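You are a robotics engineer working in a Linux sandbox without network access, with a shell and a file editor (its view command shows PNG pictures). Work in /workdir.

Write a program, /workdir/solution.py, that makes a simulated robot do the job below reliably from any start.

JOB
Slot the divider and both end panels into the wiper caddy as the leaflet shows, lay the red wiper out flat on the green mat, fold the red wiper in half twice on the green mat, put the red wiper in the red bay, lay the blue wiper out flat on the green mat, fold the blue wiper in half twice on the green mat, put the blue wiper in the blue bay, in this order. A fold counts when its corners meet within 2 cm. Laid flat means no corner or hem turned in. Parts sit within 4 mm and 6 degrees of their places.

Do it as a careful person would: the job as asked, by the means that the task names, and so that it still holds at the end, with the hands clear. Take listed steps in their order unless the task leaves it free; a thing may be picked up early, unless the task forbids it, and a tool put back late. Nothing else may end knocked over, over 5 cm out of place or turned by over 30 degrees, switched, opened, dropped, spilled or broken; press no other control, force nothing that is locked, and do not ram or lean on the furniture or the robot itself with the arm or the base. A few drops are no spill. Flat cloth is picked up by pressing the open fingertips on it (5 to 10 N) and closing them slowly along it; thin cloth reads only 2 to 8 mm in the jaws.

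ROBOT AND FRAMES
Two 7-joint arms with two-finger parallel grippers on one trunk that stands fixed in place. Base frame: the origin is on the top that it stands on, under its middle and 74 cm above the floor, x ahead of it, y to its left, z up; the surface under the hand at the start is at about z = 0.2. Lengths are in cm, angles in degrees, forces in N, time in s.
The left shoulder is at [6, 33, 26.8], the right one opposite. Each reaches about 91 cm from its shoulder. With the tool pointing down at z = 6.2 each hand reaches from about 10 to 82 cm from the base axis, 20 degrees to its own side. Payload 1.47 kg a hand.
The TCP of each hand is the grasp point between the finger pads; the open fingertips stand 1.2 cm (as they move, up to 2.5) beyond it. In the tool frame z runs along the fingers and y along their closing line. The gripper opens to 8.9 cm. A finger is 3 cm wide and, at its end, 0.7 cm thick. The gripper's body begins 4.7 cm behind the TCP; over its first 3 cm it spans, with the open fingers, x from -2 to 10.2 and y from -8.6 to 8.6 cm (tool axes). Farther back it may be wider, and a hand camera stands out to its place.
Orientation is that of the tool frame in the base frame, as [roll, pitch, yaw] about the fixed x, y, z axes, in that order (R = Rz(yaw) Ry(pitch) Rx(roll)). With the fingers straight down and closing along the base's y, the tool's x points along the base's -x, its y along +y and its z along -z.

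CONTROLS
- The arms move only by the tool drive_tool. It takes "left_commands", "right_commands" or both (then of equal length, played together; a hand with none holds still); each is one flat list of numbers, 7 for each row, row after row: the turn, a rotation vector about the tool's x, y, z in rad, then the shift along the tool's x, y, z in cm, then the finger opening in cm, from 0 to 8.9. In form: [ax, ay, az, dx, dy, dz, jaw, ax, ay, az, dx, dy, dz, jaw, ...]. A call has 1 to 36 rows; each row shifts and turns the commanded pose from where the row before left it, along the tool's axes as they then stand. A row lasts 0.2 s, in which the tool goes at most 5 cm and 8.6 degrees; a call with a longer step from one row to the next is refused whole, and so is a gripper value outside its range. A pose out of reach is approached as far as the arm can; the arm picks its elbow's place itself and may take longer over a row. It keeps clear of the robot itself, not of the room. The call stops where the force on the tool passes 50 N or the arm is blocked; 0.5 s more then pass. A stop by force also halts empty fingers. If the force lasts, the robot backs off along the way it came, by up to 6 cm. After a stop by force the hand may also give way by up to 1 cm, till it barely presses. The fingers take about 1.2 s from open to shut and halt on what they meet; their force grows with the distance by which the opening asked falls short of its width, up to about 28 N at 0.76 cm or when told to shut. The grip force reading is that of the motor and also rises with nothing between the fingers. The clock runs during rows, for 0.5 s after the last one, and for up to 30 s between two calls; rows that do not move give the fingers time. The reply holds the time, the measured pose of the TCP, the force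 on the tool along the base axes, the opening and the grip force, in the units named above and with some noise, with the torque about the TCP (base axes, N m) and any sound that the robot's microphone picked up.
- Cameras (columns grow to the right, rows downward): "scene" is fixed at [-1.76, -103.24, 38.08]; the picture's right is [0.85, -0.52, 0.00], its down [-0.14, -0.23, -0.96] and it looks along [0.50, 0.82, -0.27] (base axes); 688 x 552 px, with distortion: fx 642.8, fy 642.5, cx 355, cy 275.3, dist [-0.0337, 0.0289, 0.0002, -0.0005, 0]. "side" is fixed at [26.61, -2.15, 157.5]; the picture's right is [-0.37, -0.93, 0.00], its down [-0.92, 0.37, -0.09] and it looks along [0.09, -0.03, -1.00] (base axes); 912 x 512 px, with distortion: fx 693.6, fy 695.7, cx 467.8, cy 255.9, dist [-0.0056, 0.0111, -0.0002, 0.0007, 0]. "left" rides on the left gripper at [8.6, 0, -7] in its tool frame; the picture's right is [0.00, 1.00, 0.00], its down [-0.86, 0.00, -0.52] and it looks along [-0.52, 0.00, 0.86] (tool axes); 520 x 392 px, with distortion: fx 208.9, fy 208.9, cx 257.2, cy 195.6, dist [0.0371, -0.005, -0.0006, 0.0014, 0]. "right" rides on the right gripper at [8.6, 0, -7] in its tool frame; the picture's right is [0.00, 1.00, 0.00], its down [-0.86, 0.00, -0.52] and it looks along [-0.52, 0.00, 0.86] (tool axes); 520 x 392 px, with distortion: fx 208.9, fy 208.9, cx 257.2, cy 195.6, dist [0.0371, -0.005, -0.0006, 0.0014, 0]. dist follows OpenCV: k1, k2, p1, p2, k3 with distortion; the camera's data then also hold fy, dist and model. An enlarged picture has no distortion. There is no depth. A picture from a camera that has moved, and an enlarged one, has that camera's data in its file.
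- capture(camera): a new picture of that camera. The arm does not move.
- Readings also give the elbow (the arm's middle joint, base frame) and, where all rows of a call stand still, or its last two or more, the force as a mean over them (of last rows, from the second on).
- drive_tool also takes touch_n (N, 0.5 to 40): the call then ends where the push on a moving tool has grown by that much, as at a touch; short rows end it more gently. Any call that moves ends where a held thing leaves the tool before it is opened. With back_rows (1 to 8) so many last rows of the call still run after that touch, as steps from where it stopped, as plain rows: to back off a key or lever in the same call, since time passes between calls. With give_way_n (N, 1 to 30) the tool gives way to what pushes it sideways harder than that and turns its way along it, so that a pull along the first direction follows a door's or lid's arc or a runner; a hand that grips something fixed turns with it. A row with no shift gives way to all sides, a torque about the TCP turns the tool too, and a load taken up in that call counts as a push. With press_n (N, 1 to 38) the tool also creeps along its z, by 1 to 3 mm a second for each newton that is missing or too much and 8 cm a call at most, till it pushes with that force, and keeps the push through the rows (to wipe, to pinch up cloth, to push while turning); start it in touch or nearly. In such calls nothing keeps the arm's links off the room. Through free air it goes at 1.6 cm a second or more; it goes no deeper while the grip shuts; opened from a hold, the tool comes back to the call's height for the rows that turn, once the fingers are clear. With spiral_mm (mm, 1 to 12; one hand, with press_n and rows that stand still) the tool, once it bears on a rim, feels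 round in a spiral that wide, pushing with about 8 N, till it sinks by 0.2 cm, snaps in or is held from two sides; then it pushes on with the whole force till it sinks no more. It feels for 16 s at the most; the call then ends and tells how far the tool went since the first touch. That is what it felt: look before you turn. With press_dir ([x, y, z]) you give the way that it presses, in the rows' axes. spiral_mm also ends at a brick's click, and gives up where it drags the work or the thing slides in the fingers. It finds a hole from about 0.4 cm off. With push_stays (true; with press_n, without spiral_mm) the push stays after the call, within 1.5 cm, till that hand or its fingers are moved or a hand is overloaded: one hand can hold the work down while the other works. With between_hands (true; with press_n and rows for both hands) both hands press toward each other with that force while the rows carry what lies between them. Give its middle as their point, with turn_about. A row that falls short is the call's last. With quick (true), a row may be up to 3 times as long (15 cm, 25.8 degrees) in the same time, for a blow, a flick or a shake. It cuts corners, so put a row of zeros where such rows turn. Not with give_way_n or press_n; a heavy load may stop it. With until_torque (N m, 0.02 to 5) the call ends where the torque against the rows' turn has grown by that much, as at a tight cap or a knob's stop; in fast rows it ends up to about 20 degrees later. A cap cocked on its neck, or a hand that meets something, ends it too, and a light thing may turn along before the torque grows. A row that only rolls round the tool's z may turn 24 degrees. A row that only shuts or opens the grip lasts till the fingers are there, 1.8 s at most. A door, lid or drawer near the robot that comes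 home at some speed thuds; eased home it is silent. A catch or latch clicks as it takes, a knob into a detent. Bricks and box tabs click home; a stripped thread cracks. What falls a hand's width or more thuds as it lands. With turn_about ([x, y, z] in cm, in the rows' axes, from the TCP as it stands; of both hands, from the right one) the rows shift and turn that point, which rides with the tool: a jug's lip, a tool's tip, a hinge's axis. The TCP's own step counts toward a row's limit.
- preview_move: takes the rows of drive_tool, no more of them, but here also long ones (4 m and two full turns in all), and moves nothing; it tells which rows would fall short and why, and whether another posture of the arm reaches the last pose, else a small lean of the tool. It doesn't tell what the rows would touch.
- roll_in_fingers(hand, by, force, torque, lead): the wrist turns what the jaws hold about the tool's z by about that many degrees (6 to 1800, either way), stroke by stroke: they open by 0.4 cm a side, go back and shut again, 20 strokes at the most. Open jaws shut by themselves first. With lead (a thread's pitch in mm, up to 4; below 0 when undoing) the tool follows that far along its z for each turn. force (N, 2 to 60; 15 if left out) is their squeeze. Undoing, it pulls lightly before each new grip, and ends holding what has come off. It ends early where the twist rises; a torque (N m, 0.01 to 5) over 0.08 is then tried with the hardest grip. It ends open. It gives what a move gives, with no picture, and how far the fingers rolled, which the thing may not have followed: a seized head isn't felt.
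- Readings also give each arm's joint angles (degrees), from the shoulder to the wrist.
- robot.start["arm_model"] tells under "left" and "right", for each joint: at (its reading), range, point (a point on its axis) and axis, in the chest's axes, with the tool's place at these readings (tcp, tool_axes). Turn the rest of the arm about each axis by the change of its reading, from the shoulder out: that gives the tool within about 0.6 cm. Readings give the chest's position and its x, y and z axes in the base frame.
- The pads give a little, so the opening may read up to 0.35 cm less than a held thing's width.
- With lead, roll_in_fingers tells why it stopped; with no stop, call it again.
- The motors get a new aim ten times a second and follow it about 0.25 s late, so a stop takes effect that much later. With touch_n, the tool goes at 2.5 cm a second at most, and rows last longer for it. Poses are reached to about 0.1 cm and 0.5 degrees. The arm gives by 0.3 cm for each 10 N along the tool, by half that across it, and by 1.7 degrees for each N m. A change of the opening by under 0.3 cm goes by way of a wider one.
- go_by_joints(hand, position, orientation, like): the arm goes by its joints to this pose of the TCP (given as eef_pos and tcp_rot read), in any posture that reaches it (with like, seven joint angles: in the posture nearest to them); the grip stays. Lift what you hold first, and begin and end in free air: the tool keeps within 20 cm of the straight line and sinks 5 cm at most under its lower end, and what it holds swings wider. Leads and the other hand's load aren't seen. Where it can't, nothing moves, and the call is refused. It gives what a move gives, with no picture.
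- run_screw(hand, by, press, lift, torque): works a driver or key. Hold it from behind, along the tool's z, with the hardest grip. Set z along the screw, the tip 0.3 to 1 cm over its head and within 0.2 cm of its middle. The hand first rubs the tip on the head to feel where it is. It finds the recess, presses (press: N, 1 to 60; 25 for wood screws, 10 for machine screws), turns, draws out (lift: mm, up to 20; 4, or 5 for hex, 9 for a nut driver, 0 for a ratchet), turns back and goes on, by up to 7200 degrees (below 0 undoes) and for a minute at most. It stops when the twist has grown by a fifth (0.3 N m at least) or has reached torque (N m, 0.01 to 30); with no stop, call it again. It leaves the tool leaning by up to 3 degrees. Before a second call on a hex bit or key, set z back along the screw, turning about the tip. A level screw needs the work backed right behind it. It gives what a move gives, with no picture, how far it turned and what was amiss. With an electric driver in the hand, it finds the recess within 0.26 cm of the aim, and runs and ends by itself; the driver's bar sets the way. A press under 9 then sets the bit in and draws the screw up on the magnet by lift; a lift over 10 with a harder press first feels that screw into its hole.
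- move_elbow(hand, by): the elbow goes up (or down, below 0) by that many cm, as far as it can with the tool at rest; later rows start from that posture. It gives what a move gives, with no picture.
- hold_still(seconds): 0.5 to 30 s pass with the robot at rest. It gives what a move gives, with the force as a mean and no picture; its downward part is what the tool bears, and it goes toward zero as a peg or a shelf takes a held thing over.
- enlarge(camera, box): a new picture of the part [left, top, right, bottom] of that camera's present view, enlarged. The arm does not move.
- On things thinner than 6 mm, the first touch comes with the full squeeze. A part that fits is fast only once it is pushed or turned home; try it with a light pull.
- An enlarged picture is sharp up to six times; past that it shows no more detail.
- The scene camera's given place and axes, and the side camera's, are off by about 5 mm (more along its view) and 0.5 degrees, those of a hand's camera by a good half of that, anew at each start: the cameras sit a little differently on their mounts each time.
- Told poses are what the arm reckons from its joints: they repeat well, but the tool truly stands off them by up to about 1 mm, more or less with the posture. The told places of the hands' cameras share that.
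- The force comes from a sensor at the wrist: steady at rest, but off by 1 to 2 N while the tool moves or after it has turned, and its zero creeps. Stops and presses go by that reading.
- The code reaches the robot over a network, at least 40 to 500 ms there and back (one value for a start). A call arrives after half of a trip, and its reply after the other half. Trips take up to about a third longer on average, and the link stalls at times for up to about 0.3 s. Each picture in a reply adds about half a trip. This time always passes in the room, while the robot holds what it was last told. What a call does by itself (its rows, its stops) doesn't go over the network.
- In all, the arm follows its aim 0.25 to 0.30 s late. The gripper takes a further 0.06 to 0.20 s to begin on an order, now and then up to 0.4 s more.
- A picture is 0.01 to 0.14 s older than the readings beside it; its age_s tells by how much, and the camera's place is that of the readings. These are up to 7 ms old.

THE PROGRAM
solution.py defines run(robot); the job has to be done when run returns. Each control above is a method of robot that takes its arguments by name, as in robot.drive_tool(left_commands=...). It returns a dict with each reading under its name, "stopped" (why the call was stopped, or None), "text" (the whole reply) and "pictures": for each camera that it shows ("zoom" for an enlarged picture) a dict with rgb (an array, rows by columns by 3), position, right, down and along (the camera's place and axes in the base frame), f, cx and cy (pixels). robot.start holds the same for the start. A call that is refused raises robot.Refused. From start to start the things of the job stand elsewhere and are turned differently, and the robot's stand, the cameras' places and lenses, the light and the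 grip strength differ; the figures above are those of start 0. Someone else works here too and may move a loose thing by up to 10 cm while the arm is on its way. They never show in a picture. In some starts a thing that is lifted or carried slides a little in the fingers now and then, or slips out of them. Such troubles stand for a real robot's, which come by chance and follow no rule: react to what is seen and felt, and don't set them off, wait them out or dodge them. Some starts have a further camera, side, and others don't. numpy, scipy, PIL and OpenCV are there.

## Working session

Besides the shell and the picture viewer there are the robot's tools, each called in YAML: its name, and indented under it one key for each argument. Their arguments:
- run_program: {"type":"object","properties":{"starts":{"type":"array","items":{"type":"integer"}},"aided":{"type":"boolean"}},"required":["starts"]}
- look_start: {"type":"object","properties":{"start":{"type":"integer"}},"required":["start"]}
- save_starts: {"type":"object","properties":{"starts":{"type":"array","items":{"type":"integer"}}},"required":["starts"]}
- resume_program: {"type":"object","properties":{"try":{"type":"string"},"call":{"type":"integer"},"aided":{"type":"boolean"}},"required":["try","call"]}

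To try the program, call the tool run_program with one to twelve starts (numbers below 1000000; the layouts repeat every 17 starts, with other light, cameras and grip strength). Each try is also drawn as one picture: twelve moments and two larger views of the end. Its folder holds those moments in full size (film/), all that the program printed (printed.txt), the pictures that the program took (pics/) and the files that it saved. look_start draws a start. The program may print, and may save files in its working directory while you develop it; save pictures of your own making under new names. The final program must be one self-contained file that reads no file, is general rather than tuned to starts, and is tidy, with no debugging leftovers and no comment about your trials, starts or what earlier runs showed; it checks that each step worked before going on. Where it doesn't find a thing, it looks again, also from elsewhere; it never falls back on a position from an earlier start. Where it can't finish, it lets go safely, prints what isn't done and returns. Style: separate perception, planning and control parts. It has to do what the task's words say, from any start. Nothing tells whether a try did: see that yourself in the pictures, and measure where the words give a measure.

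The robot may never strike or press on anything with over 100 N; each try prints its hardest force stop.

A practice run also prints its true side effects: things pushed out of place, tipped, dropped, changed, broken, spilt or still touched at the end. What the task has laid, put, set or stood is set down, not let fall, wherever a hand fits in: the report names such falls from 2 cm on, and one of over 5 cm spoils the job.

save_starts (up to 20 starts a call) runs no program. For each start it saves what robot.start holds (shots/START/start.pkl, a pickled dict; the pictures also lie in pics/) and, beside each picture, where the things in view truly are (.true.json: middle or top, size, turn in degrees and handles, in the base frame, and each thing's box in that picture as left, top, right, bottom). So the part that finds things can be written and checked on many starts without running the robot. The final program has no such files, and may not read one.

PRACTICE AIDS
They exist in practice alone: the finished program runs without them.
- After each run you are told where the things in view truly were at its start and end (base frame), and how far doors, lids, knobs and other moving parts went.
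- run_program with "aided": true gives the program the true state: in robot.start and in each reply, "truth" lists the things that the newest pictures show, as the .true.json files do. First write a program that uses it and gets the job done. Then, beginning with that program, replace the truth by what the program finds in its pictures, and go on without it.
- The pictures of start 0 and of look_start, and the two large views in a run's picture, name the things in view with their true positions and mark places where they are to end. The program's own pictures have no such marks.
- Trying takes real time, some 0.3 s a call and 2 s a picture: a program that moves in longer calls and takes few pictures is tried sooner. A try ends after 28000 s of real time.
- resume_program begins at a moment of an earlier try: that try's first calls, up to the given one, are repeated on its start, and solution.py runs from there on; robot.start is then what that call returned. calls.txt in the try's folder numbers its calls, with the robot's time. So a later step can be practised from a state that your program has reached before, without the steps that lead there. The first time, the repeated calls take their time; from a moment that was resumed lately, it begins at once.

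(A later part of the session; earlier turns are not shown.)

```bash
cd /workdir; cat src/e_plan.py
```

```text
# ---------------------------------------------------------------- planning: reach and room

TRAVEL_HEIGHT = 15.0
TIP_ON_CLOTH = 2.9
LOOK_PITCH = 12.0


def azimuth(hand, xy):
    return float(heading(np.asarray(xy[:2]) - SHOULDER[hand]))


def wound(hand, xy, yaw):
    """The count of a yaw that lies in the middle turn of the wrist at a place."""
    middle = azimuth(hand, xy) + 180 * SIDE[hand]
    return middle + wrap(yaw - middle)


def twist(hand, p):
    return abs(p[3] - azimuth(hand, p) - 180 * SIDE[hand])


def strain(hand, p):
    """By how much a pose is too far (above 0) or too near (below 0) for the arm."""
    finger = attitude(p).apply([0, 0, 1.0])
    wrist = p[:3] - 26.9 * finger - lift(SHOULDER[hand], 26.8)
    sideways = wrist - (wrist @ finger) * finger
    far = norm(wrist - 7.6 * unit(sideways)) - 62.5
    return max(far, 0.0) + min(norm(wrist[:2]) - 19.0, 0.0)


def eased(hand, p):
    """The pose, leaned toward or away from the shoulder as far as the arm needs."""
    q = p.copy()
    for _ in range(15):
        excess = strain(hand, q)
        if excess == 0:
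            break
        q[4:6] += leaning(along(azimuth(hand, p)), -3 * np.sign(excess))
    return q


def hand_points(p):
    """Points on the outside of the hand."""
    tip, body = p[6] / 2 + 0.7, 6.3 + 0.26 * p[6]
    half = [(1.5, tip, 2.4), (-1.5, tip, 2.4), (1.8, tip + 2.6, -1.5), (-1.8, tip + 2.6, -1.5),
            (2, body, -4.7), (-2, body, -4.7), (10.2, 2.5, -4.7), (12, 2.5, -8),
            (4, 6.5, -12), (-4, 6.5, -12), (7, 7, -24), (-7, 7, -24)]
    return p[:3] + attitude(p).apply([(x, y * s, z) for x, y, z in half for s in (-1, 1)])


def arm_balls(hand, p):
    """Centres and radii of balls that enclose the hand, the wrist and half of the forearm."""
    body, shoulder = 3.0 + 0.26 * p[6], lift(SHOULDER[hand], 26.8)
    balls = np.array([(0, 0, 0, 1.6 + p[6] / 2), (0, body, -6.5, 3.4), (0, -body, -6.5, 3.4), (4.5, 0, -7, 3.2),
                      (9, 0, -7.5, 3.2), (0, 0, -13, 5.2), (0, 0, -19, 5.2), (0, 0, -25, 5.2)])
    centres = p[:3] + attitude(p).apply(balls[:, :3])
    finger, back = unit(p[:3] - centres[-1]), shoulder - centres[-1]
    wrist = centres[-1] + 7.6 * unit(back - (back @ finger) * finger)
    elbow = (wrist + shoulder) / 2 + [0, 0, np.sqrt(max(0.0, 32.5 ** 2 - norm(wrist - shoulder) ** 2 / 4))]
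    return np.vstack([centres, wrist + np.outer([0, 0.25, 0.5], elbow - wrist)]), np.append(balls[:, 3], [5.5] * 3)


def clearance(poses):
    """The least distance between the two arms at these poses."""
    (a, ra), (b, rb) = (arm_balls(hand, poses[hand]) for hand in HANDS)
    return (norm(a[:, None] - b) - ra[:, None] - rb).min()


def fouls(p, points, margin=0.4):
    """Whether any of the points lies in the hand."""
    x, y, z = attitude(p).inv().apply(points - p[:3]).T
    tip = p[6] / 2 + 0.7
    half = np.interp(-z, [-2.5, 1.5, 4.7], [tip, tip + 2.6, 6.3 + 0.26 * p[6]])
    body = (z < 2.5 + margin) & (np.abs(x) < 2 + margin) & (np.abs(y) < half + margin)
    return bool((body | ((z < margin - 4.7) & (x > 0) & (x < 12) & (np.abs(y) < 2.5 + margin))).any())


@dataclass
class Table:
    """What is known of the work place."""
    caddy: Frame = None
    mat: Mat = None
    sighted: dict = field(default_factory=dict)
    trail: np.ndarray = None

    def in_leaflet(self, points, margin=0.6):
        local = self.mat.frame.into(points[..., :2])
        behind = local[..., 0] - self.mat.depth(local[..., 1]) - LEAFLET_SLOPE * points[..., 2]
        return ((behind > -margin) & (points[..., 2] < LEAFLET_TOP + margin)
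                & (local[..., 1] > LEAFLET_SPAN[0]) & (local[..., 1] < LEAFLET_SPAN[1]))

    def in_caddy(self, points, margin=0.6):
        local = np.abs(self.caddy.into(points[..., :2]))
        height = np.where(local[..., 0] > SLOT_PITCH - 2, CADDY_FLOOR + PANEL_HEIGHT["end panel"], CADDY_RIM)
        return (local < CADDY_HALF + margin).all(-1) & (points[..., 2] < height + margin)

    def roomy(self, p, caddy=True):
        """Whether the hand at this pose is clear of the leaflet and the caddy."""
        points = hand_points(p)
        return not ((self.mat and self.in_leaflet(points).any())
                    or (caddy and self.caddy and self.in_caddy(points).any()))

    def beside_caddy(self, xy):
        """Whether loose things of the job may lie at a place."""
        local = self.caddy.into(xy)
        return ((local[..., 1] > CADDY_HALF[1] + 1) & (local[..., 0] > -42) & (local[..., 0] < 32)
                & ~self.in_leaflet(lift(xy, 0.0), margin=0.0))

    def free_span(self):
        """The free stretch of the mat along its y."""
        wall = self.mat.frame.into(self.caddy.out([[-CADDY_HALF[0], CADDY_HALF[1]], CADDY_HALF]))
        return wall[:, 1].max(), 0.0

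    def spot(self, width=WIPER):
        """Where a wiper is to lie open, as nearly between the arms as can be, and half the mat's depth there."""
        low, high = self.free_span()
        y = max(min(self.mat.frame.into([30.0, 0.0])[1], high - width / 2 - 1.5), low + 22.5)
        depth = min(self.mat.depth(y - WIPER / 2), self.mat.depth(y + WIPER / 2))
        return Frame(self.mat.frame.out([depth / 2, y]), self.mat.frame.angle), depth / 2

    def on_mat(self, outline, slack=0.6):
        local = self.mat.frame.into(outline.points)
        return local[:, 0].min() > -slack and local[:, 1].max() < slack


def viewpoint(hand, target, height, yaw):
    """A pose from which the hand's camera looks down on a place, from aside if the arm needs that."""
    back = -along(azimuth(hand, target))
    upright = attitude(pose(target, 0, yaw, OPEN, leaning(along(yaw), LOOK_PITCH)))
    for aside in (0, 4, -4, 8, -8, 12, -12, 16, 20, 25, 30, 35):
        rotation = Rotation.from_rotvec(lift(leaning(back, np.degrees(np.arctan2(aside, height))), 0), degrees=True) * upright
        position = lift(target + aside * back, height) - rotation.apply(CAMERA_AT)
        p = pose_from(position, rotation, pose(target, 0, wound(hand, position, yaw), OPEN))
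        if strain(hand, p) == 0:
            break
    return p


def resting(hand):
    xy = SHOULDER[hand] + [26.0, 21.0 * SIDE[hand]]
    return pose(xy, 32.0, azimuth(hand, xy) + 170 * SIDE[hand], OPEN)


def route(hand, start, goal, height=TRAVEL_HEIGHT):
    """Up, round the arm's own base and down: always four poses."""
    up, over = moved(start, z=max(start[2], height)), moved(goal, z=max(goal[2], height))
    middle = (up + over) / 2
    radius = min(norm(up[:2] - SHOULDER[hand]), norm(over[:2] - SHOULDER[hand]), 30.0)
    if norm(middle[:2] - SHOULDER[hand]) < radius:
        middle[:2] = SHOULDER[hand] + radius * unit(middle[:2] - SHOULDER[hand])
    return [up, middle, over, goal]


# ---------------------------------------------------------------- planning: panels

SLOTS = (("divider", 0.0), ("end panel", SLOT_PITCH), ("end panel", -SLOT_PITCH))
GRIP_DEPTH = {"divider": 0.5, "end panel": 2.0}
PANEL_JAW, CARRY_OVER = 3.0, 9.8
PANEL_HOLDS = ((0, 0.0), (12, 0.0), (-12, 0.0), (24, 1.2), (-20, -0.8), (34, 2.2), (12, 4.5), (24, 5.0), (36, 5.5),
               (-12, -4.5), (48, 6.5))


def panel_grip(hand, panel, flip, pitch, offset):
    yaw = wound(hand, panel.frame.origin, panel.frame.angle + flip)
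    depth = GRIP_DEPTH[panel.kind] * (1.0 if pitch < 30 else 0.6)
    return pose(panel.frame.origin + offset * along(yaw), panel.top - depth, yaw, PANEL_JAW, leaning(along(yaw), pitch))


def seated(table, kind, slot):
    return Panel(kind, Frame(table.caddy.out([slot, 0.0]), table.caddy.angle + 90), CADDY_FLOOR)


def way_into_slot(place, goal, end):
    """Dip one lower corner of the panel into the slot, draw it up to the wall, level the panel and lower it."""
    u = end * along(goal.frame.angle)
    corner, rim, way = lift(goal.frame.origin + PANEL_HALF * u, goal.floor), CADDY_RIM - CADDY_FLOOR, []
    for angle, slide, height in ((6, -0.35, rim + 1.0), (6, -0.35, rim - 0.6), (6, 0.18, rim - 0.6),
                                 (0, 0.2, rim - 0.6), (0, 0.0, rim - 0.9), (0, 0.0, -1.0)):
        turn = Rotation.from_rotvec(lift(leaning(u, angle), 0), degrees=True)
        position = corner + turn.apply(place[:3] - corner) + lift(slide * u, height)
        way.append(pose_from(position, turn * attitude(place), moved(place, jaw=0.0)))
    return way


def set_aside(table, panel, others):
    """The panel as it would stand at the freest place of the mat."""
    mat, (low, high) = table.mat.frame, table.free_span()
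    places = [Panel(panel.kind, Frame(mat.out([x, y]), mat.angle + turn))
              for x in (11.0, 17.0) for y in np.arange(low + 12, high - 8, 4.0) for turn in (0, 90)]
    return max(places, key=lambda place: min(15.0, *map(place.distance, others)) - norm(place.frame.origin - panel.frame.origin) / 20)


def transfers(table, panel, goal, others):
    """Ways to take a panel to a goal, as (hand, flip at the pick, flip at the goal, pitch, offset), easiest first."""
    ways = []
    for hand, take, put, (pitch, offset) in itertools.product(HANDS, (0, 180), (0, 180), PANEL_HOLDS):
        ends = panel_grip(hand, panel, take, pitch, offset), panel_grip(hand, goal, put, pitch, offset)
        if (all(table.roomy(p, caddy=False) and twist(hand, p) < 160 and abs(strain(hand, p)) < 4 for p in ends)
                and not any(fouls(ends[0], other.ridge()) for other in others)):
            cost = (abs(pitch) / 6 + abs(offset) / 2 + abs(ends[0][3] - ends[1][3]) / 90 + 3 * (hand == "left")
                    + sum(abs(strain(hand, p)) + max(0, twist(hand, p) - 110) / 15 for p in ends))
            ways.append((cost, (hand, take, put, pitch, offset)))
    return [way for _, way in sorted(ways, key=lambda way: way[0])]


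# ---------------------------------------------------------------- planning: wipers

TIP = 2.5
PINCH_INSET = 1.8
HEM_PINCH, TIP_PINCH, END_PINCH = (4.2, 3.0), (4.4, 3.3), (4.0, 2.8)
BACK_STEP = 1.5
STRIP, STRIP_LEAN, SKEW = 1.2, 18.0, 0.0
SPINE_PINCH = (5.2, 4.0)
BAY_WAY = ((-13.0, 23.0), (-12.0, 16.0), (-4.0, 12.0), (2.0, 9.0), (4.6, 6.5), (4.0, 4.9))


def fingertips_at(hand, xy, z, yaw, jaw, tilt=(0.0, 0.0)):
    """A pose, leaned as far as the arm needs, with the fingertips where an upright hand would have them."""
    p = eased(hand, pose(xy, z, yaw, jaw, tilt))
    p[:3] -= TIP * (attitude(p).apply([0, 0, 1.0]) + [0, 0, 1])
    p[2] += np.sin(np.radians(norm(p[4:6])))
    return p


def rolled(p, tilt):
    """The pose, tilted about its fingertips."""
    q = p.copy()
    q[4:6] += tilt
    q[:3] += TIP * (attitude(p).apply([0, 0, 1.0]) - attitude(q).apply([0, 0, 1.0]))
    return q


@dataclass
class Pinch:
    """Where the jaws shut on a wiper, which way its edge lies from there, and how far off that is."""
    place: np.ndarray
    outward: np.ndarray
    width: float
    depth: float
    splay: float = 0.0

    @property
    def held(self):
        """How much cloth lies between the inner finger and the edge."""
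        return self.depth + self.width / 2


def hem_pinch(point, u, inward, size, inset=PINCH_INSET, splay=0.0):
    return Pinch(point + inset * u + size[1] * inward, -inward, *size, splay)


def tip_pinch(tip):
    return Pinch(tip.point + TIP_PINCH[1] * tip.inward, -tip.inward, *TIP_PINCH)


def pair_pinches(first, second, is_hem):
    """Pinches at two tips: across the hem between them at a square corner, else across the tip."""
    u = unit(second.point - first.point)
    return [hem_pinch(tip.point, arm, side * across(arm), HEM_PINCH) if is_hem and tip.angle > 68 and arm @ u * side > 0.87
            else tip_pinch(tip) for tip, arm, side in ((first, first.forward, 1), (second, second.backward, -1))]


@dataclass
class Hold:
    """Both hands on one edge of a wiper. Its frame has y along that edge."""
    frame: Frame
    pinches: dict
    yaws: dict
    spread: float = 0.0

    def offset(self, hand):
        y = self.frame.into(self.pinches[hand].place)[1]
        return y + np.sign(y) * self.spread

    def pose(self, hand, frame, x, z, lean=0.0, jaw=0.0):
        y = self.offset(hand)
        tilt = leaning(along(frame.angle + 90), np.sign(y) * self.pinches[hand].splay) + leaning(along(frame.angle), lean)
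        return fingertips_at(hand, frame.out([x, y]), z, self.yaws[hand] + frame.angle - self.frame.angle, jaw, tilt)

    def paths(self, frame, way):
        """The hands' paths that take the held edge through (x, z) or (x, z, lean) in a frame."""
        return {hand: [self.pose(hand, frame, *stage) for stage in way] for hand in HANDS}

    def grips(self):
        return {hand: self.pose(hand, self.frame, 0.0, TIP_ON_CLOTH, jaw=pinch.width) for hand, pinch in self.pinches.items()}

    def lifting(self, frame, x, lean=0.0):
        """From the pinch to hanging free over a place."""
        between = Frame((self.frame.origin + frame.origin) / 2, (self.frame.angle + frame.angle) / 2)
        stages = (self.frame, 0.0, 7.0), (between, 0.0, 18.0), (frame, 0.0, 30.0), (frame, x, 30.0, lean)
        return {hand: [self.pose(hand, *stage) for stage in stages] for hand in HANDS}

    def outward(self, frame):
        return {hand: along(heading(pinch.outward) + frame.angle - self.frame.angle) for hand, pinch in self.pinches.items()}

    def gap(self):
        return abs(self.offset("left") - self.offset("right"))


def holds(frame, pinches):
    """The holds with these pinches, those with the cameras outboard first."""
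    options = []
    for hand, pinch in pinches.items():
        outboard = frame.angle - 90 * np.sign(frame.into(pinch.place)[1])
        yaws = [wound(hand, frame.origin, heading(pinch.outward) + flip) for flip in (90, -90)]
        options.append(sorted(yaws, key=lambda yaw: max(100, abs(wrap(yaw - outboard))) + twist(hand, pose(frame.origin, 0, yaw, 0)) / 9))
    return [Hold(frame, pinches, dict(zip(pinches, yaws))) for yaws in itertools.product(*options)]


def abreast(pinches, angle):
    """The holds that come side by side when turned to an angle, each with the way that their edge then faces."""
    found = []
    for direction, (right, left) in ((1, pinches), (-1, pinches[::-1])):
        turn = float(wrap(heading(left.place - right.place) - 90 - angle))
        if abs(turn) < 105 and norm(left.place - right.place) > 9:
            frame = Frame((left.place + right.place) / 2, angle + turn)
            found += [(hold, direction) for hold in holds(frame, {"left": left, "right": right})]
    return sorted(found, key=lambda option: abs(option[0].frame.angle - angle) - 15 * option[1])


def laying_ways(room, direction, is_hem):
    """Ways (x, z, lean) to lower a hanging wiper and draw it along the mat, longest drag first."""
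    length = WIPER - HEM_PINCH[1]
    if direction > 0:
        end = room - 2.5 - BACK_STEP if is_hem else 8.0
        styles = [(room - 4 - length - drag, end, lean, -16.0 * is_hem) for drag, lean in ((4, 8), (4, 22), (1, 22), (-2, 30))]
    else:
        land = 1.2 - room
        styles = [(land, land + length + drag, 0.0, 0.0) for drag in (4.5, 2.5, 0.5, -2.5)]
    return [[(direction * x, z, lean) for x, z, lean in
             ((land, 30.0, first), (land, 26.5, first), (land + 4, 24.0, first), (end + BACK_STEP - 2.5, 9.0, last),
              (end + BACK_STEP, 6.0, last), (end, 3.4, last))] for land, end, first, last in styles]


def kite_way(table, hand, grip, outward, direction):
    """One hand's path that hangs a wiper from a corner and lays it out along the mat."""
    spot, _ = table.spot()
    low, _ = table.free_span()
    wall = low - table.mat.frame.into(spot.origin)[1]
    tail, head = (wall + 3.0, wall + 39.0) if direction > 0 else (wall + 46.5, wall + 9.5)
    turn = wrap(spot.angle + 90 * direction - heading(outward))
    yaw = wound(hand, spot.origin, grip[3] + turn)
    raised = grip[:2] + [min(0.0, 0.6 * (spot.origin[0] - grip[0])), 0.0]
    way = [(grip[:2], 8.0, grip[3]), (raised, 30.0, grip[3]), ([spot.origin[0], raised[1]], 44.0, (grip[3] + yaw) / 2),
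           (spot.out([0, tail - direction]), 44.0, yaw), (spot.out([0, tail]), 37.0, yaw),
           (spot.out([0, tail + 8 * direction]), 31.0, yaw), (spot.out([0, head - 2 * direction]), 8.0, yaw),
           (spot.out([0, head]), 6.0, yaw), (spot.out([0, head - 2 * direction]), 3.4, yaw)]
    return [eased(hand, pose(xy, z, a, 0.0)) for xy, z, a in way]


FOLD_OUT = ((0.0, 26.5), (4.0, 24.5), (14.5, 21.2), (24.7, 12.3), (16.7, 12.0))
FOLD_BACK = ((5.0, 11.0), (2.0, 8.0), (-0.8, 5.2), (0.0, 3.4))


def edge_frame(first, second):
    """The frame of the edge between two corners that follow each other, with x into the cloth."""
    return Frame((first.point + second.point) / 2, float(heading(second.point - first.point)) + 90)


def hem_holds(first, second):
    frame, u = edge_frame(first, second), unit(second.point - first.point)
    frame.angle = wrap(frame.angle)
    return holds(frame, {"left": hem_pinch(first.point, u, across(u), HEM_PINCH),
                         "right": hem_pinch(second.point, -u, across(u), HEM_PINCH)})[:3]


def end_holds(first, second):
    """Holds on a short end of a wiper folded once. The near hand leans outward, so that its fingers
    bear on the strip of the lower layer that shows there and pinch up both layers."""
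    frame = edge_frame(first, second)
    frame.angle = wrap(frame.angle)
    near, far = sorted((first.point, second.point), key=lambda point: point[0])
    u, inward = unit(far - near), along(frame.angle)
    found = []
    for splay, order in itertools.product((5.0, 12.0), (HANDS, HANDS[::-1])):
        pinches = (hem_pinch(near, u, inward, END_PINCH, STRIP_INSET, STRIP_LEAN),
                   hem_pinch(far, -u, inward, END_PINCH, splay=splay))
        found += holds(frame, dict(zip(order, pinches)))[:1]
    return found


STRIP_INSET = 1.7


def stowing_ways(table, colour, spine, outward):
    """One hand's grip on the middle of a folded wiper's spine and its way into the bay, easiest first."""
    width, depth = SPINE_PINCH
    place, options = spine - (depth - width / 2) * outward, []
    for hand, flip, side in itertools.product(HANDS, (90, -90), (90, -90)):
        yaw = wound(hand, place, heading(outward) + flip)
        bay = Frame(table.caddy.out([BAY_AT[colour], 0.0]), table.caddy.angle + side)
        turned = wound(hand, bay.origin, bay.angle + flip)
        grip = fingertips_at(hand, place, TIP_ON_CLOTH, yaw, width, leaning(outward, 2.5))
        shut = spine - depth * outward
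        way = [fingertips_at(hand, shut + s * outward, z, yaw, 0.0) for s, z in ((0.5, 6.0), (1.0, 23.0))]
        way += [fingertips_at(hand, bay.out([s, 0.0]), z, turned, 0.0) for s, z in BAY_WAY]
        if table.roomy(grip) and all(twist(hand, p) < 165 and table.roomy(p, caddy=False) for p in [grip, *way]):
            cost = abs(turned - yaw) + 10 * norm(way[-1][4:6]) + 10 * norm(grip[4:6]) + twist(hand, way[-1]) / 4
            options.append((cost + norm(bay.origin - SHOULDER[hand]), hand, grip, way, along(bay.angle)))
    return [option[1:] for option in sorted(options, key=lambda option: option[0])]
```

```bash
cd /workdir; cat src/f_rig.py
```

```text
# ---------------------------------------------------------------- control: arms and cameras

ZOOM_BOX = [90, 0, 430, 256]
DESCENT = {}
LEVEL, PRESS, SHUT_ROWS = True, 7.0, 1


def rows_of(poses):
    rows = []
    for a, b in zip(poses, poses[1:]):
        back = attitude(a).inv()
        rows += [*(back * attitude(b)).as_rotvec(), *back.apply(b[:3] - a[:3]), np.clip(b[6], 0, OPEN)]
    return [float(value) for value in rows]


class Rig:
    """Moves the arms through poses, and takes pictures."""

    def __init__(self, robot):
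        self.robot, self.reply, self.at = robot, robot.start, {}
        self.errors = {hand: np.zeros(6) for hand in HANDS}
        self.eyes = [hand for hand in ("right", "left") if is_usable(robot.start["pictures"][hand])]
        for hand in HANDS:
            winding = SIDE[hand] * (180 + self.reply[hand + "_joint angles"][6])
            self.at[hand] = pose((0, 0), 0, azimuth(hand, self.reply[hand + "_eef_pos"]) + winding,
                                 min(OPEN, self.opening(hand)))
            self.at[hand] = self.measured(hand)

    def measured(self, hand):
        rotation = Rotation.from_euler("xyz", self.reply[hand + "_tcp_rot"], degrees=True)
        return pose_from(self.reply[hand + "_eef_pos"], rotation, self.at[hand])

    def opening(self, hand):
        return self.reply[hand + "_opening"]

    def wrench(self, hand):
        """The force (N) and the torque (N cm) on a tool."""
        return np.array([self.reply[hand + "_force"], 100 * np.asarray(self.reply[hand + "_moment"])])

    def holds(self, hand):
        return self.at[hand][6] == 0 and self.opening(hand) > 0.08

    def steps(self, paths, speed, turn, rows):
        """The paths, cut into steps that the hands take together."""
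        poses = {hand: [self.at[hand]] for hand in paths}
        for goals in zip(*(np.atleast_2d(path) for path in paths.values())):
            gaps = [goal - poses[hand][-1] for hand, goal in zip(paths, goals)]
            count = max(max(norm(gap[:3]) / speed, (abs(gap[3]) + norm(gap[4:6])) / turn) for gap in gaps)
            count = max(rows, int(np.ceil(count - 1e-6)))
            for hand, gap, goal in zip(paths, gaps, goals):
                poses[hand] += [goal - gap * k / count for k in reversed(range(count))]
        return poses

    def can(self, paths):
        """Whether the arms reach all of the paths without meeting each other."""
        poses = self.steps(paths, speed=40.0, turn=70.0, rows=1)
        try:
            reply = self.robot.preview_move(**{hand + "_commands": rows_of(poses[hand][:37]) for hand in paths})
        except self.robot.Refused:
            return False
        return "fall short" not in reply["text"]

    def move(self, paths, speed=4.5, turn=8.0, rows=1, **options):
        """Follow the paths; tells whether a wanted touch ended the move."""
        poses = self.steps(paths, speed, turn, rows)
        for first in range(0, len(next(iter(poses.values()))) - 1, 36):
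            part = {hand: poses[hand][first:first + 37] for hand in paths}
            try:
                self.reply = self.robot.drive_tool(**{hand + "_commands": rows_of(part[hand]) for hand in part}, **options)
            except self.robot.Refused as refusal:
                raise Trouble(f"a move was refused: {refusal}") from refusal
            stopped, missed = self.reply["stopped"], False
            for hand in part:
                self.at[hand] = part[hand][-1].copy()
                there = self.measured(hand)
                off = norm(there[:3] - self.at[hand][:3]) > 1.2 or norm(there[3:6] - self.at[hand][3:6]) > 6
                missed |= off and "press_n" not in options
                if stopped or off or "press_n" in options:
                    self.at[hand] = there
            if stopped and "touch_n" in options and "left the tool" not in stopped:
                return True
            if stopped or missed:
                raise Trouble(stopped or "a pose was out of reach")
        return False

    def shift(self, hands, xy=(0.0, 0.0), dz=0.0, z=None, jaw=None, **options):
        return self.move({hand: moved(self.at[hand], xy, dz, z, jaw) for hand in hands}, **options)

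    def routes(self, goals, height=TRAVEL_HEIGHT):
        return {hand: route(hand, self.at[hand], goal, height) for hand, goal in goals.items()}

    def travel(self, goals, height=TRAVEL_HEIGHT):
        paths = self.routes(goals, height)
        useful = [k for k in range(4) if k == 3 or any(
            norm(path[k][:6] - (path[k - 1] if k else self.at[hand])[:6]) > 0.05 for hand, path in paths.items())]
        self.move({hand: [path[k] for k in useful] for hand, path in paths.items()})

    def make_room(self, hand, places):
        """Take the other hand out of the way if it is near any of the places."""
        other = OTHER[hand]
        nearest = max(SIDE[other] * place[1] for place in [self.at[hand], *places])
        if SIDE[other] * self.at[other][1] - nearest < 30 and norm(self.at[other][:2] - resting(other)[:2]) > 3:
            rest = resting(other)
            rest[3] = np.clip(self.at[other][3], rest[3] - 90, rest[3] + 90)
            self.travel({other: rest})

    def view(self, hand, box=ZOOM_BOX):
        if box is None:
            return View(self.robot.capture(camera=hand)["pictures"][hand], hand, self.errors[hand])
        return View(self.robot.enlarge(camera=hand, box=list(box))["pictures"]["zoom"], hand, self.errors[hand])

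    def look(self, table, target, height, yaws=(0, 90, 180, 270), hands=HANDS, box=ZOOM_BOX):
        """A picture of a place from above, by the camera that gets there most easily."""
        options = []
        for hand, yaw in itertools.product([h for h in self.eyes if h in hands] or self.eyes, yaws):
            p = viewpoint(hand, np.asarray(target, float), height, yaw)
            if table.roomy(p) and twist(hand, p) < 165:
                cost = (norm(p[:3] - self.at[hand][:3]) / 20 + abs(p[3] - self.at[hand][3]) / 40
                        + abs(norm(p[4:6]) - LOOK_PITCH) / 2 + max(0, twist(hand, p) - 130) / 10)
                options.append((cost, hand, p))
        for _, hand, p in sorted(options, key=lambda option: option[0]):
            self.make_room(hand, [p])
            if self.can(self.routes({hand: p})):
                self.travel({hand: p})
                self.shift([hand])
                return self.view(hand, box)
        raise Trouble("no camera gets a view of the place")

    # ------------------------------------------------------------ control: panels in the fingers

    def take_panel(self, hand, grip):
        self.travel({hand: moved(grip, dz=7.0)})
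        if self.move({hand: grip}, speed=1.0, touch_n=8.0):
            raise Trouble("the fingers met something at a panel")
        self.shift([hand], jaw=0.0)
        self.shift([hand], rows=2)
        if not self.holds(hand):
            raise Trouble("the fingers missed a panel")

    def release_panel(self, hand):
        self.shift([hand], jaw=2.5, rows=5)
        self.shift([hand], dz=9.0)

    def carry_panel(self, hand, goal, height):
        self.move({hand: route(hand, self.at[hand], goal, height)}, speed=2.5, turn=6.0)

    def slot_panel(self, hand, way):
        """Take the held panel along its way into a slot; tells whether it got all the way down."""
        self.carry_panel(hand, way[0], way[-1][2] + 1.0 + CARRY_OVER)
        if self.move({hand: way[1]}, speed=0.3, touch_n=4.0):
            return False
        free, bottom = self.wrench(hand), way[-1]
        self.move({hand: way[2]}, rows=4, touch_n=8.0)
        self.move({hand: way[3:5]}, turn=1.0)
        for _ in range(5):
            self.move({hand: bottom}, speed=0.4, touch_n=7.0, **DESCENT)
            to_go = self.at[hand][2] - bottom[2] - 1.0
            if not 0.4 < to_go < 3.9:
                break
            ease = np.clip(0.02 * (self.wrench(hand) - free)[0, :2], -0.15, 0.15)
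            self.shift([hand], ease, dz=0.1)
            bottom = moved(self.at[hand], z=bottom[2])
        return to_go < 0.8

    def stand_panel(self, hand, place):
        """Stand the held panel on the table again."""
        self.carry_panel(hand, moved(place, dz=3.0, jaw=0.0), place[2] + CARRY_OVER)
        self.move({hand: moved(place, dz=-1.0, jaw=0.0)}, speed=0.4, touch_n=8.0)
        self.release_panel(hand)

    # ------------------------------------------------------------ control: cloth in the fingers

    def lopsided(self, hand, free):
        """Toward the finger that bears more of the push; of length 1 if it bears all."""
        force, torque = self.wrench(hand) - free
        centre = (across(torque[:2]) - TIP * force[:2]) / max(force[2], 3.0)
        closing = along(self.at[hand][3] + 90)
        return closing * (centre @ closing) / (self.at[hand][6] / 2 + 0.35)

    def touch_down(self, grips, force=7.0, level=False):
        """Set the fingertips on the cloth and press; if asked, roll the hand till both bear on it."""
        self.travel({hand: moved(p, dz=6.0) for hand, p in grips.items()})
        free = {hand: self.wrench(hand) for hand in grips}
        self.move({hand: [moved(p, dz=1.5), p] for hand, p in grips.items()}, speed=2.5, rows=2)
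        self.shift(grips, rows=3, press_n=force)
        for angle in (2.0, 2.0, 1.5, 1.5):
            loads = {hand: self.lopsided(hand, free[hand]) for hand in grips}
            if not level or max(map(norm, loads.values())) < 0.6:
                break
            self.move({hand: rolled(self.at[hand], leaning(-unit(load), angle * (norm(load) > 0.6)))
                       for hand, load in loads.items()}, rows=2, press_n=force)

    def pinch(self, grips, outward):
        """Pinch up the cloth; a hand that comes up empty tries again a little farther in."""
        for deeper, wider in ((0.0, 0.0), (0.5, -0.6), (1.6, 1.4)):
            self.touch_down({hand: moved(p, -deeper * outward[hand], jaw=p[6] + wider) for hand, p in grips.items()}, PRESS, LEVEL)
            self.shift(grips, dz=-0.01, jaw=0.0, rows=SHUT_ROWS, press_n=PRESS)
            grips = {hand: grips[hand] for hand in self.empty_handed(grips)}
            if not grips:
                return
            self.shift(grips, dz=2.0, jaw=3.0)
        raise Trouble("the pinch missed the cloth")

    def empty_handed(self, hands):
        """Lift a little; gives the hands that hold nothing."""
        self.shift(hands, rows=2)
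        with contextlib.suppress(Trouble):
            self.shift(hands, dz=1.2, rows=3)
        return [hand for hand in hands if not self.holds(hand)]

    def sweep_up(self, hand, grip, outward):
        """Pinch with the inner finger at rest, so that the outer one pushes all layers of an edge up against it."""
        self.touch_down({hand: grip})
        shut = moved(self.at[hand], -outward * grip[6] / 2, jaw=0.0)
        shut[4:6] += leaning(outward, 2.5)
        self.move({hand: shut}, rows=10, press_n=7.0)
        if self.empty_handed([hand]):
            raise Trouble("the pinch missed the cloth")

    def tauten(self, most, force=2.5):
        """Draw the hands apart till the cloth between them pulls; gives how far each one went."""
        gap = self.at["left"][:2] - self.at["right"][:2]
        self.move({hand: moved(self.at[hand], SIDE[hand] * most * unit(gap)) for hand in HANDS}, speed=0.3, touch_n=force)
        if not all(self.holds(hand) for hand in HANDS):
            raise Trouble("the wiper slipped from a hand")
        return (norm(self.at["left"][:2] - self.at["right"][:2]) - norm(gap)) / 2 - 0.1

    def release_cloth(self, hands):
        self.shift(hands, jaw=3.0, rows=4)
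        self.shift(hands, dz=6.0)

    def smooth_out(self, outward, width):
        """Open on the mat, the inner finger at rest, so that the outer one irons the pinch flat."""
        self.shift(outward, rows=3, press_n=4.0)
        self.move({hand: moved(self.at[hand], way * width / 2, jaw=width) for hand, way in outward.items()},
                  rows=10, press_n=4.0)
        self.shift(outward, dz=6.0)

    def stroke(self, starts, ends):
        """Slide the uppermost layer of cloth with the fingertips."""
        self.touch_down(starts, force=4.0)
        self.move({hand: self.at[hand] + ends[hand] - starts[hand] for hand in starts}, speed=0.5, press_n=4.0)
        self.shift(starts, dz=6.0)
```

```bash
cd /workdir; cat src/g_job.py
```

```text
# ---------------------------------------------------------------- the job: survey and assembly

class Job:
    def __init__(self, robot):
        self.rig, self.table = Rig(robot), Table()
        self.loose = []

    def retry(self, step, *arguments, tries=3):
        for attempt in range(tries):
            try:
                return step(*arguments)
            except Trouble as trouble:
                self.let_go()
                if attempt == tries - 1:
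                    raise trouble

    def let_go(self):
        """Set down whatever the hands hold, open them and lift them clear."""
        rig = self.rig
        shut = [hand for hand in HANDS if rig.at[hand][6] < 2.0]
        holding = [hand for hand in shut if rig.opening(hand) > 0.08]
        steps = []
        if holding and self.table.mat:
            spot, _ = self.table.spot()
            middle = np.mean([rig.at[hand][:2] for hand in holding], 0)
            if max(rig.at[hand][2] for hand in holding) > 7:
                steps.append(lambda: rig.shift(holding, z=32.0, speed=2.5))
                steps.append(lambda: rig.shift(holding, spot.origin - middle, speed=2.5))
            steps.append(lambda: rig.shift(holding, z=3.4, speed=0.5, touch_n=6.0))
        steps.append(lambda: shut and rig.shift(shut, jaw=3.5, rows=4))
        steps += [lambda hand=hand: rig.at[hand][2] < TRAVEL_HEIGHT and rig.shift([hand], z=TRAVEL_HEIGHT) for hand in HANDS]
        for step in steps:
            try:
                step()
            except Trouble:
                continue

    def survey(self):
        """Find the caddy, and by its labels the true place of each hand's camera."""
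        rig, table, views = self.rig, self.table, []
        rig.travel({hand: viewpoint(hand, np.array([34.0, 30.0 * SIDE[hand]]), 44, 20 * SIDE[hand])
                    for hand in HANDS}, height=30.0)
        sightings = itertools.chain(
            (rig.view(hand, None) for hand in rig.eyes),
            (rig.look(table, (36.0, y), 44, box=None) for y in (-45.0, -15.0, 15.0, 45.0)))
        table.caddy = next(filter(None, map(find_caddy, sightings)), None)
        if table.caddy is None:
            raise Trouble("the caddy was not found")
        for hand in rig.eyes:
            stations = ((90, 27), (180, 36), (270, 27)) if hand == rig.eyes[0] else ((90, 32),)
            for turn, height in stations:
                try:
                    views.append(rig.look(table, table.caddy.origin, height, [table.caddy.angle + SIDE[hand] * turn], [hand]))
                except Trouble:
                    continue
                if len(views) == 1:
                    table.caddy = find_caddy(views[0]) or table.caddy
        table.caddy, errors = fit_caddy(views, table.caddy, hands=sorted({view.hand for view in views}))
        rig.errors.update(errors)

    def look_over_mat(self, shift=0.0):
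        """Measure the mat and find the panels that stand about."""
        rig, table = self.rig, self.table
        views = [rig.look(table, table.caddy.out([-9.0 + shift, 27.0 + 5 * k]), 40,
                          [table.caddy.angle + turn, table.caddy.angle + turn + 180], box=None)
                 for k, turn in enumerate((270, 0))]
        table.mat = find_mat(views, table.caddy)
        self.loose = find_panels(views, table.beside_caddy)

    def choose_panel(self, kind, slot):
        """A standing panel of a kind; for the far slot the farther one of two."""
        for shift in (0.0, -8.0, 6.0, -14.0, None):
            standing = [p for p in self.loose if p.score > 0.42]
            fitting = [p for p in standing if p.kind == kind]
            if fitting and (shift is None or sum(p.kind == "divider" for p in standing) == (kind == "divider")):
                return max(fitting[:2 if slot > 0 else 1], key=lambda p: p.frame.origin[0])
            if shift is not None:
                with contextlib.suppress(Trouble):
                    self.look_over_mat(shift)
        raise Trouble(f"no standing {kind} was found")

    def inspect(self, hand, panel, yaw):
        """Look down on a panel; gives it as it stands now."""
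        view = self.rig.look(self.table, panel.frame.origin - 2.5 * along(yaw), panel.top + 19.0,
                             [yaw, yaw + 180, yaw + 90, yaw - 90], [hand])
        return measure_panel(view, panel)

    def is_seated(self, kind, slot):
        """Look into the caddy, take up where it stands now, and tell whether the panel sits in its slot."""
        rig, table = self.rig, self.table
        view = rig.look(table, table.caddy.out([0.5 * slot, 0.0]), 33.0, [table.caddy.angle + 90, table.caddy.angle + 270])
        caddy = follow_caddy(view, table.caddy, "red" if slot < 0 else "blue")
        table.caddy, _ = fit_caddy([view], caddy)
        goal = seated(table, kind, slot)
        found = measure_panel(view, goal)
        return (found.score > 0.3 and norm(found.frame.origin - goal.frame.origin) < 0.6
                and abs(wrap(found.frame.angle - goal.frame.angle, 180)) < 3)

    def plan_transfer(self, panel, goal, others, ends):
        """The hand, its hold on the panel, its pose at the pick and its way to the goal."""
        rig = self.rig
        for (hand, take, put, pitch, offset), end in itertools.product(transfers(self.table, panel, goal, others), ends):
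            pick, place = panel_grip(hand, panel, take, pitch, offset), panel_grip(hand, goal, put, pitch, offset)
            way = way_into_slot(place, goal, end) if end else [place]
            rig.make_room(hand, [pick, place])
            if rig.can({hand: route(hand, rig.at[hand], pick) + route(hand, pick, way[0], place[2] + CARRY_OVER) + way[1:]}):
                return hand, (take, pitch, offset), pick, way
        return None

    def pick_up(self, panel, hand, hold, pick, way):
        """Look at the panel once more and take it; gives the pose of the pick."""
        panel = self.inspect(hand, panel, pick[3])
        if panel.score < 0.42:
            raise Trouble(f"the {panel.kind} has been moved")
        pick = panel_grip(hand, panel, *hold)
        self.rig.make_room(hand, [pick, way[0]])
        self.rig.take_panel(hand, pick)
        return pick

    def clear_round(self, panel, others):
        """Stand the nearest of the other panels elsewhere."""
        for other in sorted(others, key=panel.distance):
            rest = [p for p in [panel, *others] if p is not other]
            plan = panel.distance(other) < 10 and self.plan_transfer(other, set_aside(self.table, other, rest), rest, (0,))
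            if plan:
                self.pick_up(other, *plan)
                self.rig.stand_panel(plan[0], plan[3][0])
                return
        raise Trouble(f"the {panel.kind} is out of reach")

    def insert(self, kind, slot, ends):
        rig, panel = self.rig, self.choose_panel(kind, slot)
        others, self.loose = [p for p in self.loose if p is not panel and p.score > 0.42], []
        plan = self.plan_transfer(panel, seated(self.table, kind, slot), others, ends)
        if plan is None:
            self.clear_round(panel, others)
            return
        hand, way, pick = plan[0], plan[3], self.pick_up(panel, *plan)
        if not rig.slot_panel(hand, way):
            rig.stand_panel(hand, pick)
            raise Trouble(f"the {kind} does not go into its slot")
        rig.release_panel(hand)
        self.loose = others

    def fit_panel(self, kind, slot):
        for ends in ((1, -1), (-1, 1)) * 3:
            try:
                self.insert(kind, slot, ends)
            except Trouble:
                self.let_go()
            if self.retry(self.is_seated, kind, slot):
                return
        raise Trouble(f"a {kind} is not in its slot")

    def assemble(self):
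        for kind, slot in SLOTS:
            self.fit_panel(kind, slot)

    # ------------------------------------------------------------ the job: laying a wiper flat

    def see_wiper(self, colour):
        """The wiper's outline from above, looked for round the mat if it is not where it was."""
        rig, table = self.rig, self.table
        spot, _ = table.spot()
        beside = [table.mat.frame.out([x, 14.0]) for x in (12.0, 26.0)]
        places = [table.sighted[colour]] if colour in table.sighted else []
        for place in places + beside + [spot.origin, table.mat.frame.out([15.0, 30.0])]:
            outline = None
            for height in (40, 40, 48):
                try:
                    view = rig.look(table, place, height, spot.angle + np.arange(0, 360, 90), box=None)
                except Trouble:
                    break
                outline = find_wiper(view, colour, table.beside_caddy)
                if outline is None:
                    break
                if outline.whole and norm(outline.middle - place) < 8:
                    outline = find_wiper(rig.view(view.hand, view.box_round(outline)), colour, table.beside_caddy) or outline
                    break
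                place = outline.middle
            if outline is not None:
                table.sighted[colour] = outline.middle
                return outline
        raise Trouble(f"the {colour} wiper was not found")

    def workable(self, grips, paths):
        """Whether both hands get to their grips and along their paths."""
        rig, table = self.rig, self.table
        poses = [(hand, p) for hand in HANDS for p in [grips[hand], *paths[hand]]]
        if not all(table.roomy(p) and twist(hand, p) < 174 for hand, p in poses):
            return False
        return rig.can({hand: route(hand, rig.at[hand], moved(grips[hand], dz=6.0)) + [grips[hand]] + paths[hand]
                        for hand in HANDS})

    def draw_out(self, colour, tips):
        """Hang the wiper from one tip and lay it out along the mat; gives the way to the end that trailed."""
        rig, table = self.rig, self.table
        for pinch in map(tip_pinch, tips):
            options = []
            for hand, flip, direction in itertools.product(HANDS, (90, -90), (1, -1)):
                yaw = wound(hand, pinch.place, heading(pinch.outward) + flip)
                grip = pose(pinch.place, TIP_ON_CLOTH, yaw, pinch.width)
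                way = kite_way(table, hand, grip, pinch.outward, direction)
                if strain(hand, grip) == 0 and all(table.roomy(p) and twist(hand, p) < 160 for p in [grip, *way]):
                    cost = (abs(way[-1][3] - yaw) + abs(yaw - rig.at[hand][3]) + 3 * norm(way[3][4:6])
                            + 10 * norm(way[-1][4:6]) + 2 * norm(pinch.place - SHOULDER[hand]))
                    options.append((cost, hand, grip, way, direction * along(table.mat.frame.angle + 90)))
            for _, hand, grip, way, ahead in sorted(options, key=lambda option: option[0]):
                rig.make_room(hand, way)
                if rig.can({hand: route(hand, rig.at[hand], grip) + way}):
                    rig.pinch({hand: grip}, {hand: pinch.outward})
                    table.sighted[colour], table.trail = (way[4][:2] + way[-1][:2]) / 2, None
                    rig.move({hand: way[:4]}, speed=3.5)
                    rig.move({hand: way[4:]}, speed=2.2)
                    rig.release_cloth([hand])
                    table.trail = -ahead
                    return
        raise Trouble("no tip of the wiper is in reach")

    def plan_spread(self, first, second, is_hem):
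        """The hold on two tips, the way to lay the wiper from them and its frame; None if the arms can't."""
        spot, room = self.table.spot(WIPER if is_hem else 1.4 * WIPER)
        options = abreast(pair_pinches(first, second, is_hem), spot.angle)
        for style, (hold, direction) in itertools.product(range(4), options):
            hold.spread = 0.0
            grips = hold.grips()
            if any(norm(p[4:6]) > 1 for p in grips.values()):
                continue
            way = laying_ways(room, direction if is_hem else 1, is_hem)[style]
            lifting = hold.lifting(spot, way[0][0], way[0][2])
            hold.spread = max(0.0, (24.0 if is_hem else 32.0) - hold.gap()) / 2
            laying = hold.paths(spot, way)
            if self.workable(grips, {hand: lifting[hand] + laying[hand] for hand in HANDS}):
                return hold, way, spot
        return None

    def hang(self, hold, frame, x, lean=0.0):
        """Let the pinched wiper hang free and taut between the hands."""
        most, hold.spread = hold.spread + 2.0, 0.0
        paths = hold.lifting(frame, x, lean)
        self.rig.move({hand: path[:1] for hand, path in paths.items()}, speed=2.0)
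        self.rig.move({hand: path[1:] for hand, path in paths.items()}, speed=2.5, turn=5.0)
        hold.spread = self.rig.tauten(most)

    def spread(self, colour, hold, way, spot):
        rig, table = self.rig, self.table
        rig.pinch(replace(hold, spread=0.0).grips(), hold.outward(hold.frame))
        table.sighted[colour], table.trail = spot.origin, None
        self.hang(hold, spot, way[0][0], way[0][2])
        rig.move(hold.paths(spot, way[1:]), speed=1.8)
        rig.release_cloth(HANDS)
        table.trail = np.sign(way[0][0]) * along(spot.angle)

    def slide_sheet(self, colour, sheet, by):
        """Draw an open wiper along by the corners of its leading hem, which also rolls out the trailing one."""
        spot, _ = self.table.spot()
        leading = {"left": 2, "right": 1} if by > 0 else {"left": 3, "right": 0}
        starts = {}
        for hand, corner in ((hand, sheet.corners[k]) for hand, k in leading.items()):
            yaw = spot.angle + SIDE[hand] * (20 if by > 0 else 180)
            starts[hand] = fingertips_at(hand, corner.point + 2.9 * corner.inward, TIP_ON_CLOTH, yaw, 0.4)
        aside = np.clip(-spot.into(sheet.frame.origin)[1], -abs(by) / 4, abs(by) / 4)
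        for part in (1.0, 0.7):
            way = part * np.array([by, aside]) @ spot.axes
            ends = {hand: eased(hand, moved(p, way)) for hand, p in starts.items()}
            if self.workable(starts, {hand: [ends[hand]] for hand in HANDS}):
                self.rig.stroke(starts, ends)
                self.table.sighted[colour] = sheet.frame.origin + way
                return
        raise Trouble("the hem of the wiper is out of reach")

    def slide_for(self, sheet):
        """How far to slide a wiper that lies open and square, to centre it or to roll out a hem; 0 if that is no use."""
        (spot, room), trail = self.table.spot(), self.table.trail
        if not sheet.open or abs(sheet.frame.angle - spot.angle) > 12:
            return 0.0
        x = spot.into([corner.point for corner in sheet.corners])[:, 0]
        if sheet.flat:
            by = 0.3 - x.mean()
        elif trail is not None and sheet.size[1] > WIPER - 1.5:
            by = np.sign(trail[0]) * np.clip(2 * norm(sheet.shortfall).max() + 2.0, 3.0, 6.5)
        else:
            return 0.0
        by = np.clip(by, -room - 3.5 - x.min(), room - 0.4 - x.max())
        return by if abs(by) > 0.9 else 0.0

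    def hang_and_lay(self, colour, outline, setbacks):
        """Lay the wiper anew from two tips, or else from one; after a setback from other tips than before."""
        for _, *pair in tip_pairs(outline, self.table.trail)[setbacks:setbacks + 4]:
            plan = self.plan_spread(*pair)
            if plan:
                self.spread(colour, *plan)
                return
        self.draw_out(colour, likely_corners(outline, self.table.trail, setbacks))

    def flatten(self, colour, rounds=24):
        """Work on the wiper till it lies flat on the mat; gives it as it lies."""
        table, slides, setbacks = self.table, 0, 0
        table.trail = None
        for _ in range(rounds):
            by = 0.0
            try:
                outline = self.see_wiper(colour)
                sheet = read_sheet(outline)
                if sheet.flat and table.on_mat(outline) and abs(sheet.frame.angle - table.mat.frame.angle) < 12:
                    return sheet
                by = self.slide_for(sheet) if slides < 2 + sheet.flat else 0.0
                slides = slides + 1 if by else 0
                if by:
                    self.slide_sheet(colour, sheet, by)
                else:
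                    self.hang_and_lay(colour, outline, setbacks)
                setbacks = 0
            except Trouble:
                self.let_go()
                slides, setbacks = (3, 0) if by else (slides, setbacks + 1)
        raise Trouble(f"the {colour} wiper does not come to lie flat")

    # ------------------------------------------------------------ the job: folding and stowing

    def landed_end(self, colour, hold, frame, width):
        """The frame of the hanging wiper's lower end, which lies on the mat near the given frame."""
        rig, corners = self.rig, {}
        rig.shift(HANDS)
        for hand in HANDS:
            side = np.sign(hold.offset(hand))
            view = rig.view(hand if hand in rig.eyes else OTHER[hand], None)
            outline = find_wiper(view, colour, lambda xy: norm(xy - frame.out([8.0, 0.0])) < 30)
            if outline is None:
                raise Trouble("the wiper is not in sight")
            corners[side] = outline.farthest(along(frame.angle + 180 - 45 * side), frame.out([0, side * width / 2]), 8.0)
        if abs(norm(corners[1].point - corners[-1].point) - width) > 2.5:
            raise Trouble("the lower end of the wiper did not land straight")
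        landed = edge_frame(corners[1], corners[-1])
        return Frame(landed.origin, frame.angle + wrap(landed.angle - frame.angle))

    def fold(self, colour, options, width, short, skew=0.0):
        """Hang the wiper from one end, lay the lower half down and double the upper half back on it."""
        rig = self.rig
        for hold, frame in options:
            paths = hold.lifting(frame, 0.0), hold.paths(frame, FOLD_OUT + ((9.0, 3.4),))
            if self.workable(hold.grips(), {hand: paths[0][hand] + paths[1][hand] for hand in HANDS}):
                break
        else:
            raise Trouble("the hands do not reach the end of the wiper")
        self.take_end(hold)
        self.table.sighted[colour] = frame.out([12.0, 0.0])
        self.hang(hold, frame, 0.0)
        rig.move(hold.paths(frame, FOLD_OUT), speed=1.5)
        end = self.landed_end(colour, hold, Frame(frame.out([6.0, 0.0]), frame.angle), width)
        pinch, end.origin = hold.pinches["left"], end.out([0.0, skew])
        rig.move(hold.paths(end, [(pinch.held - 0.3 + short + x, z) for x, z in FOLD_BACK]), speed=1.5)
        rig.smooth_out(hold.outward(end), pinch.width - 0.2)
        self.table.sighted[colour] = end.out([WIPER / 4, 0.0])
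        return end

    def take_end(self, hold):
        self.rig.pinch(hold.grips(), hold.outward(hold.frame))

    def fold_once(self, colour, sheet):
        spot, room = self.table.spot()
        options = [(hold, Frame(spot.out([shift - room, 0.0]), spot.angle))
                   for shift in (-2.5, -0.5, 1.5, 3.5) for hold in hem_holds(sheet.corners[3], sheet.corners[0])]
        return self.fold(colour, options, WIPER, STRIP, SKEW)

    def fold_again(self, colour, outline):
        table = self.table
        mat, (low, high) = table.mat.frame, table.free_span()
        corners = outline.box(outline.turn())
        x, middle = mat.into(outline.middle)[0], mat.into([35.0, 0.0])[1]
        options = []
        for side, first, second in ((1, corners[2], corners[3]), (-1, corners[0], corners[1])):
            y = np.clip(middle + 12 * side, *((low + 28.0, high + 2.0) if side > 0 else (low + 1.0, high - 24.0)))
            frame = Frame(mat.out([x, y]), mat.angle - 90 * side)
            options += [(hold, frame) for hold in end_holds(first, second)]
        return self.fold(colour, options, norm(corners[2].point - corners[3].point), 0.0)

    def stow(self, colour, outline, outward):
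        """Take the folded wiper by its spine and lay it into its bay."""
        rig, table = self.rig, self.table
        corners = outline.box(outline.turn())
        first, second = max(zip(corners, corners[1:] + corners[:1]), key=lambda side: (side[0].point + side[1].point) @ outward)
        spine = edge_frame(first, second)
        outward = -along(spine.angle)
        for hand, grip, way, ahead in stowing_ways(table, colour, spine.origin, outward):
            rig.make_room(hand, way)
            if rig.can({hand: route(hand, rig.at[hand], grip) + way}):
                rig.sweep_up(hand, grip, outward)
                rig.move({hand: way[:2]}, speed=2.0)
                rig.move({hand: way[2:3]}, speed=2.0, turn=5.0)
                rig.move({hand: way[3:]}, speed=1.2)
                rig.shift([hand], 1.2 * ahead, jaw=3.0, rows=5)
                rig.shift([hand], z=TRAVEL_HEIGHT + 3)
                return
        raise Trouble(f"the {colour} bay is out of reach")
```

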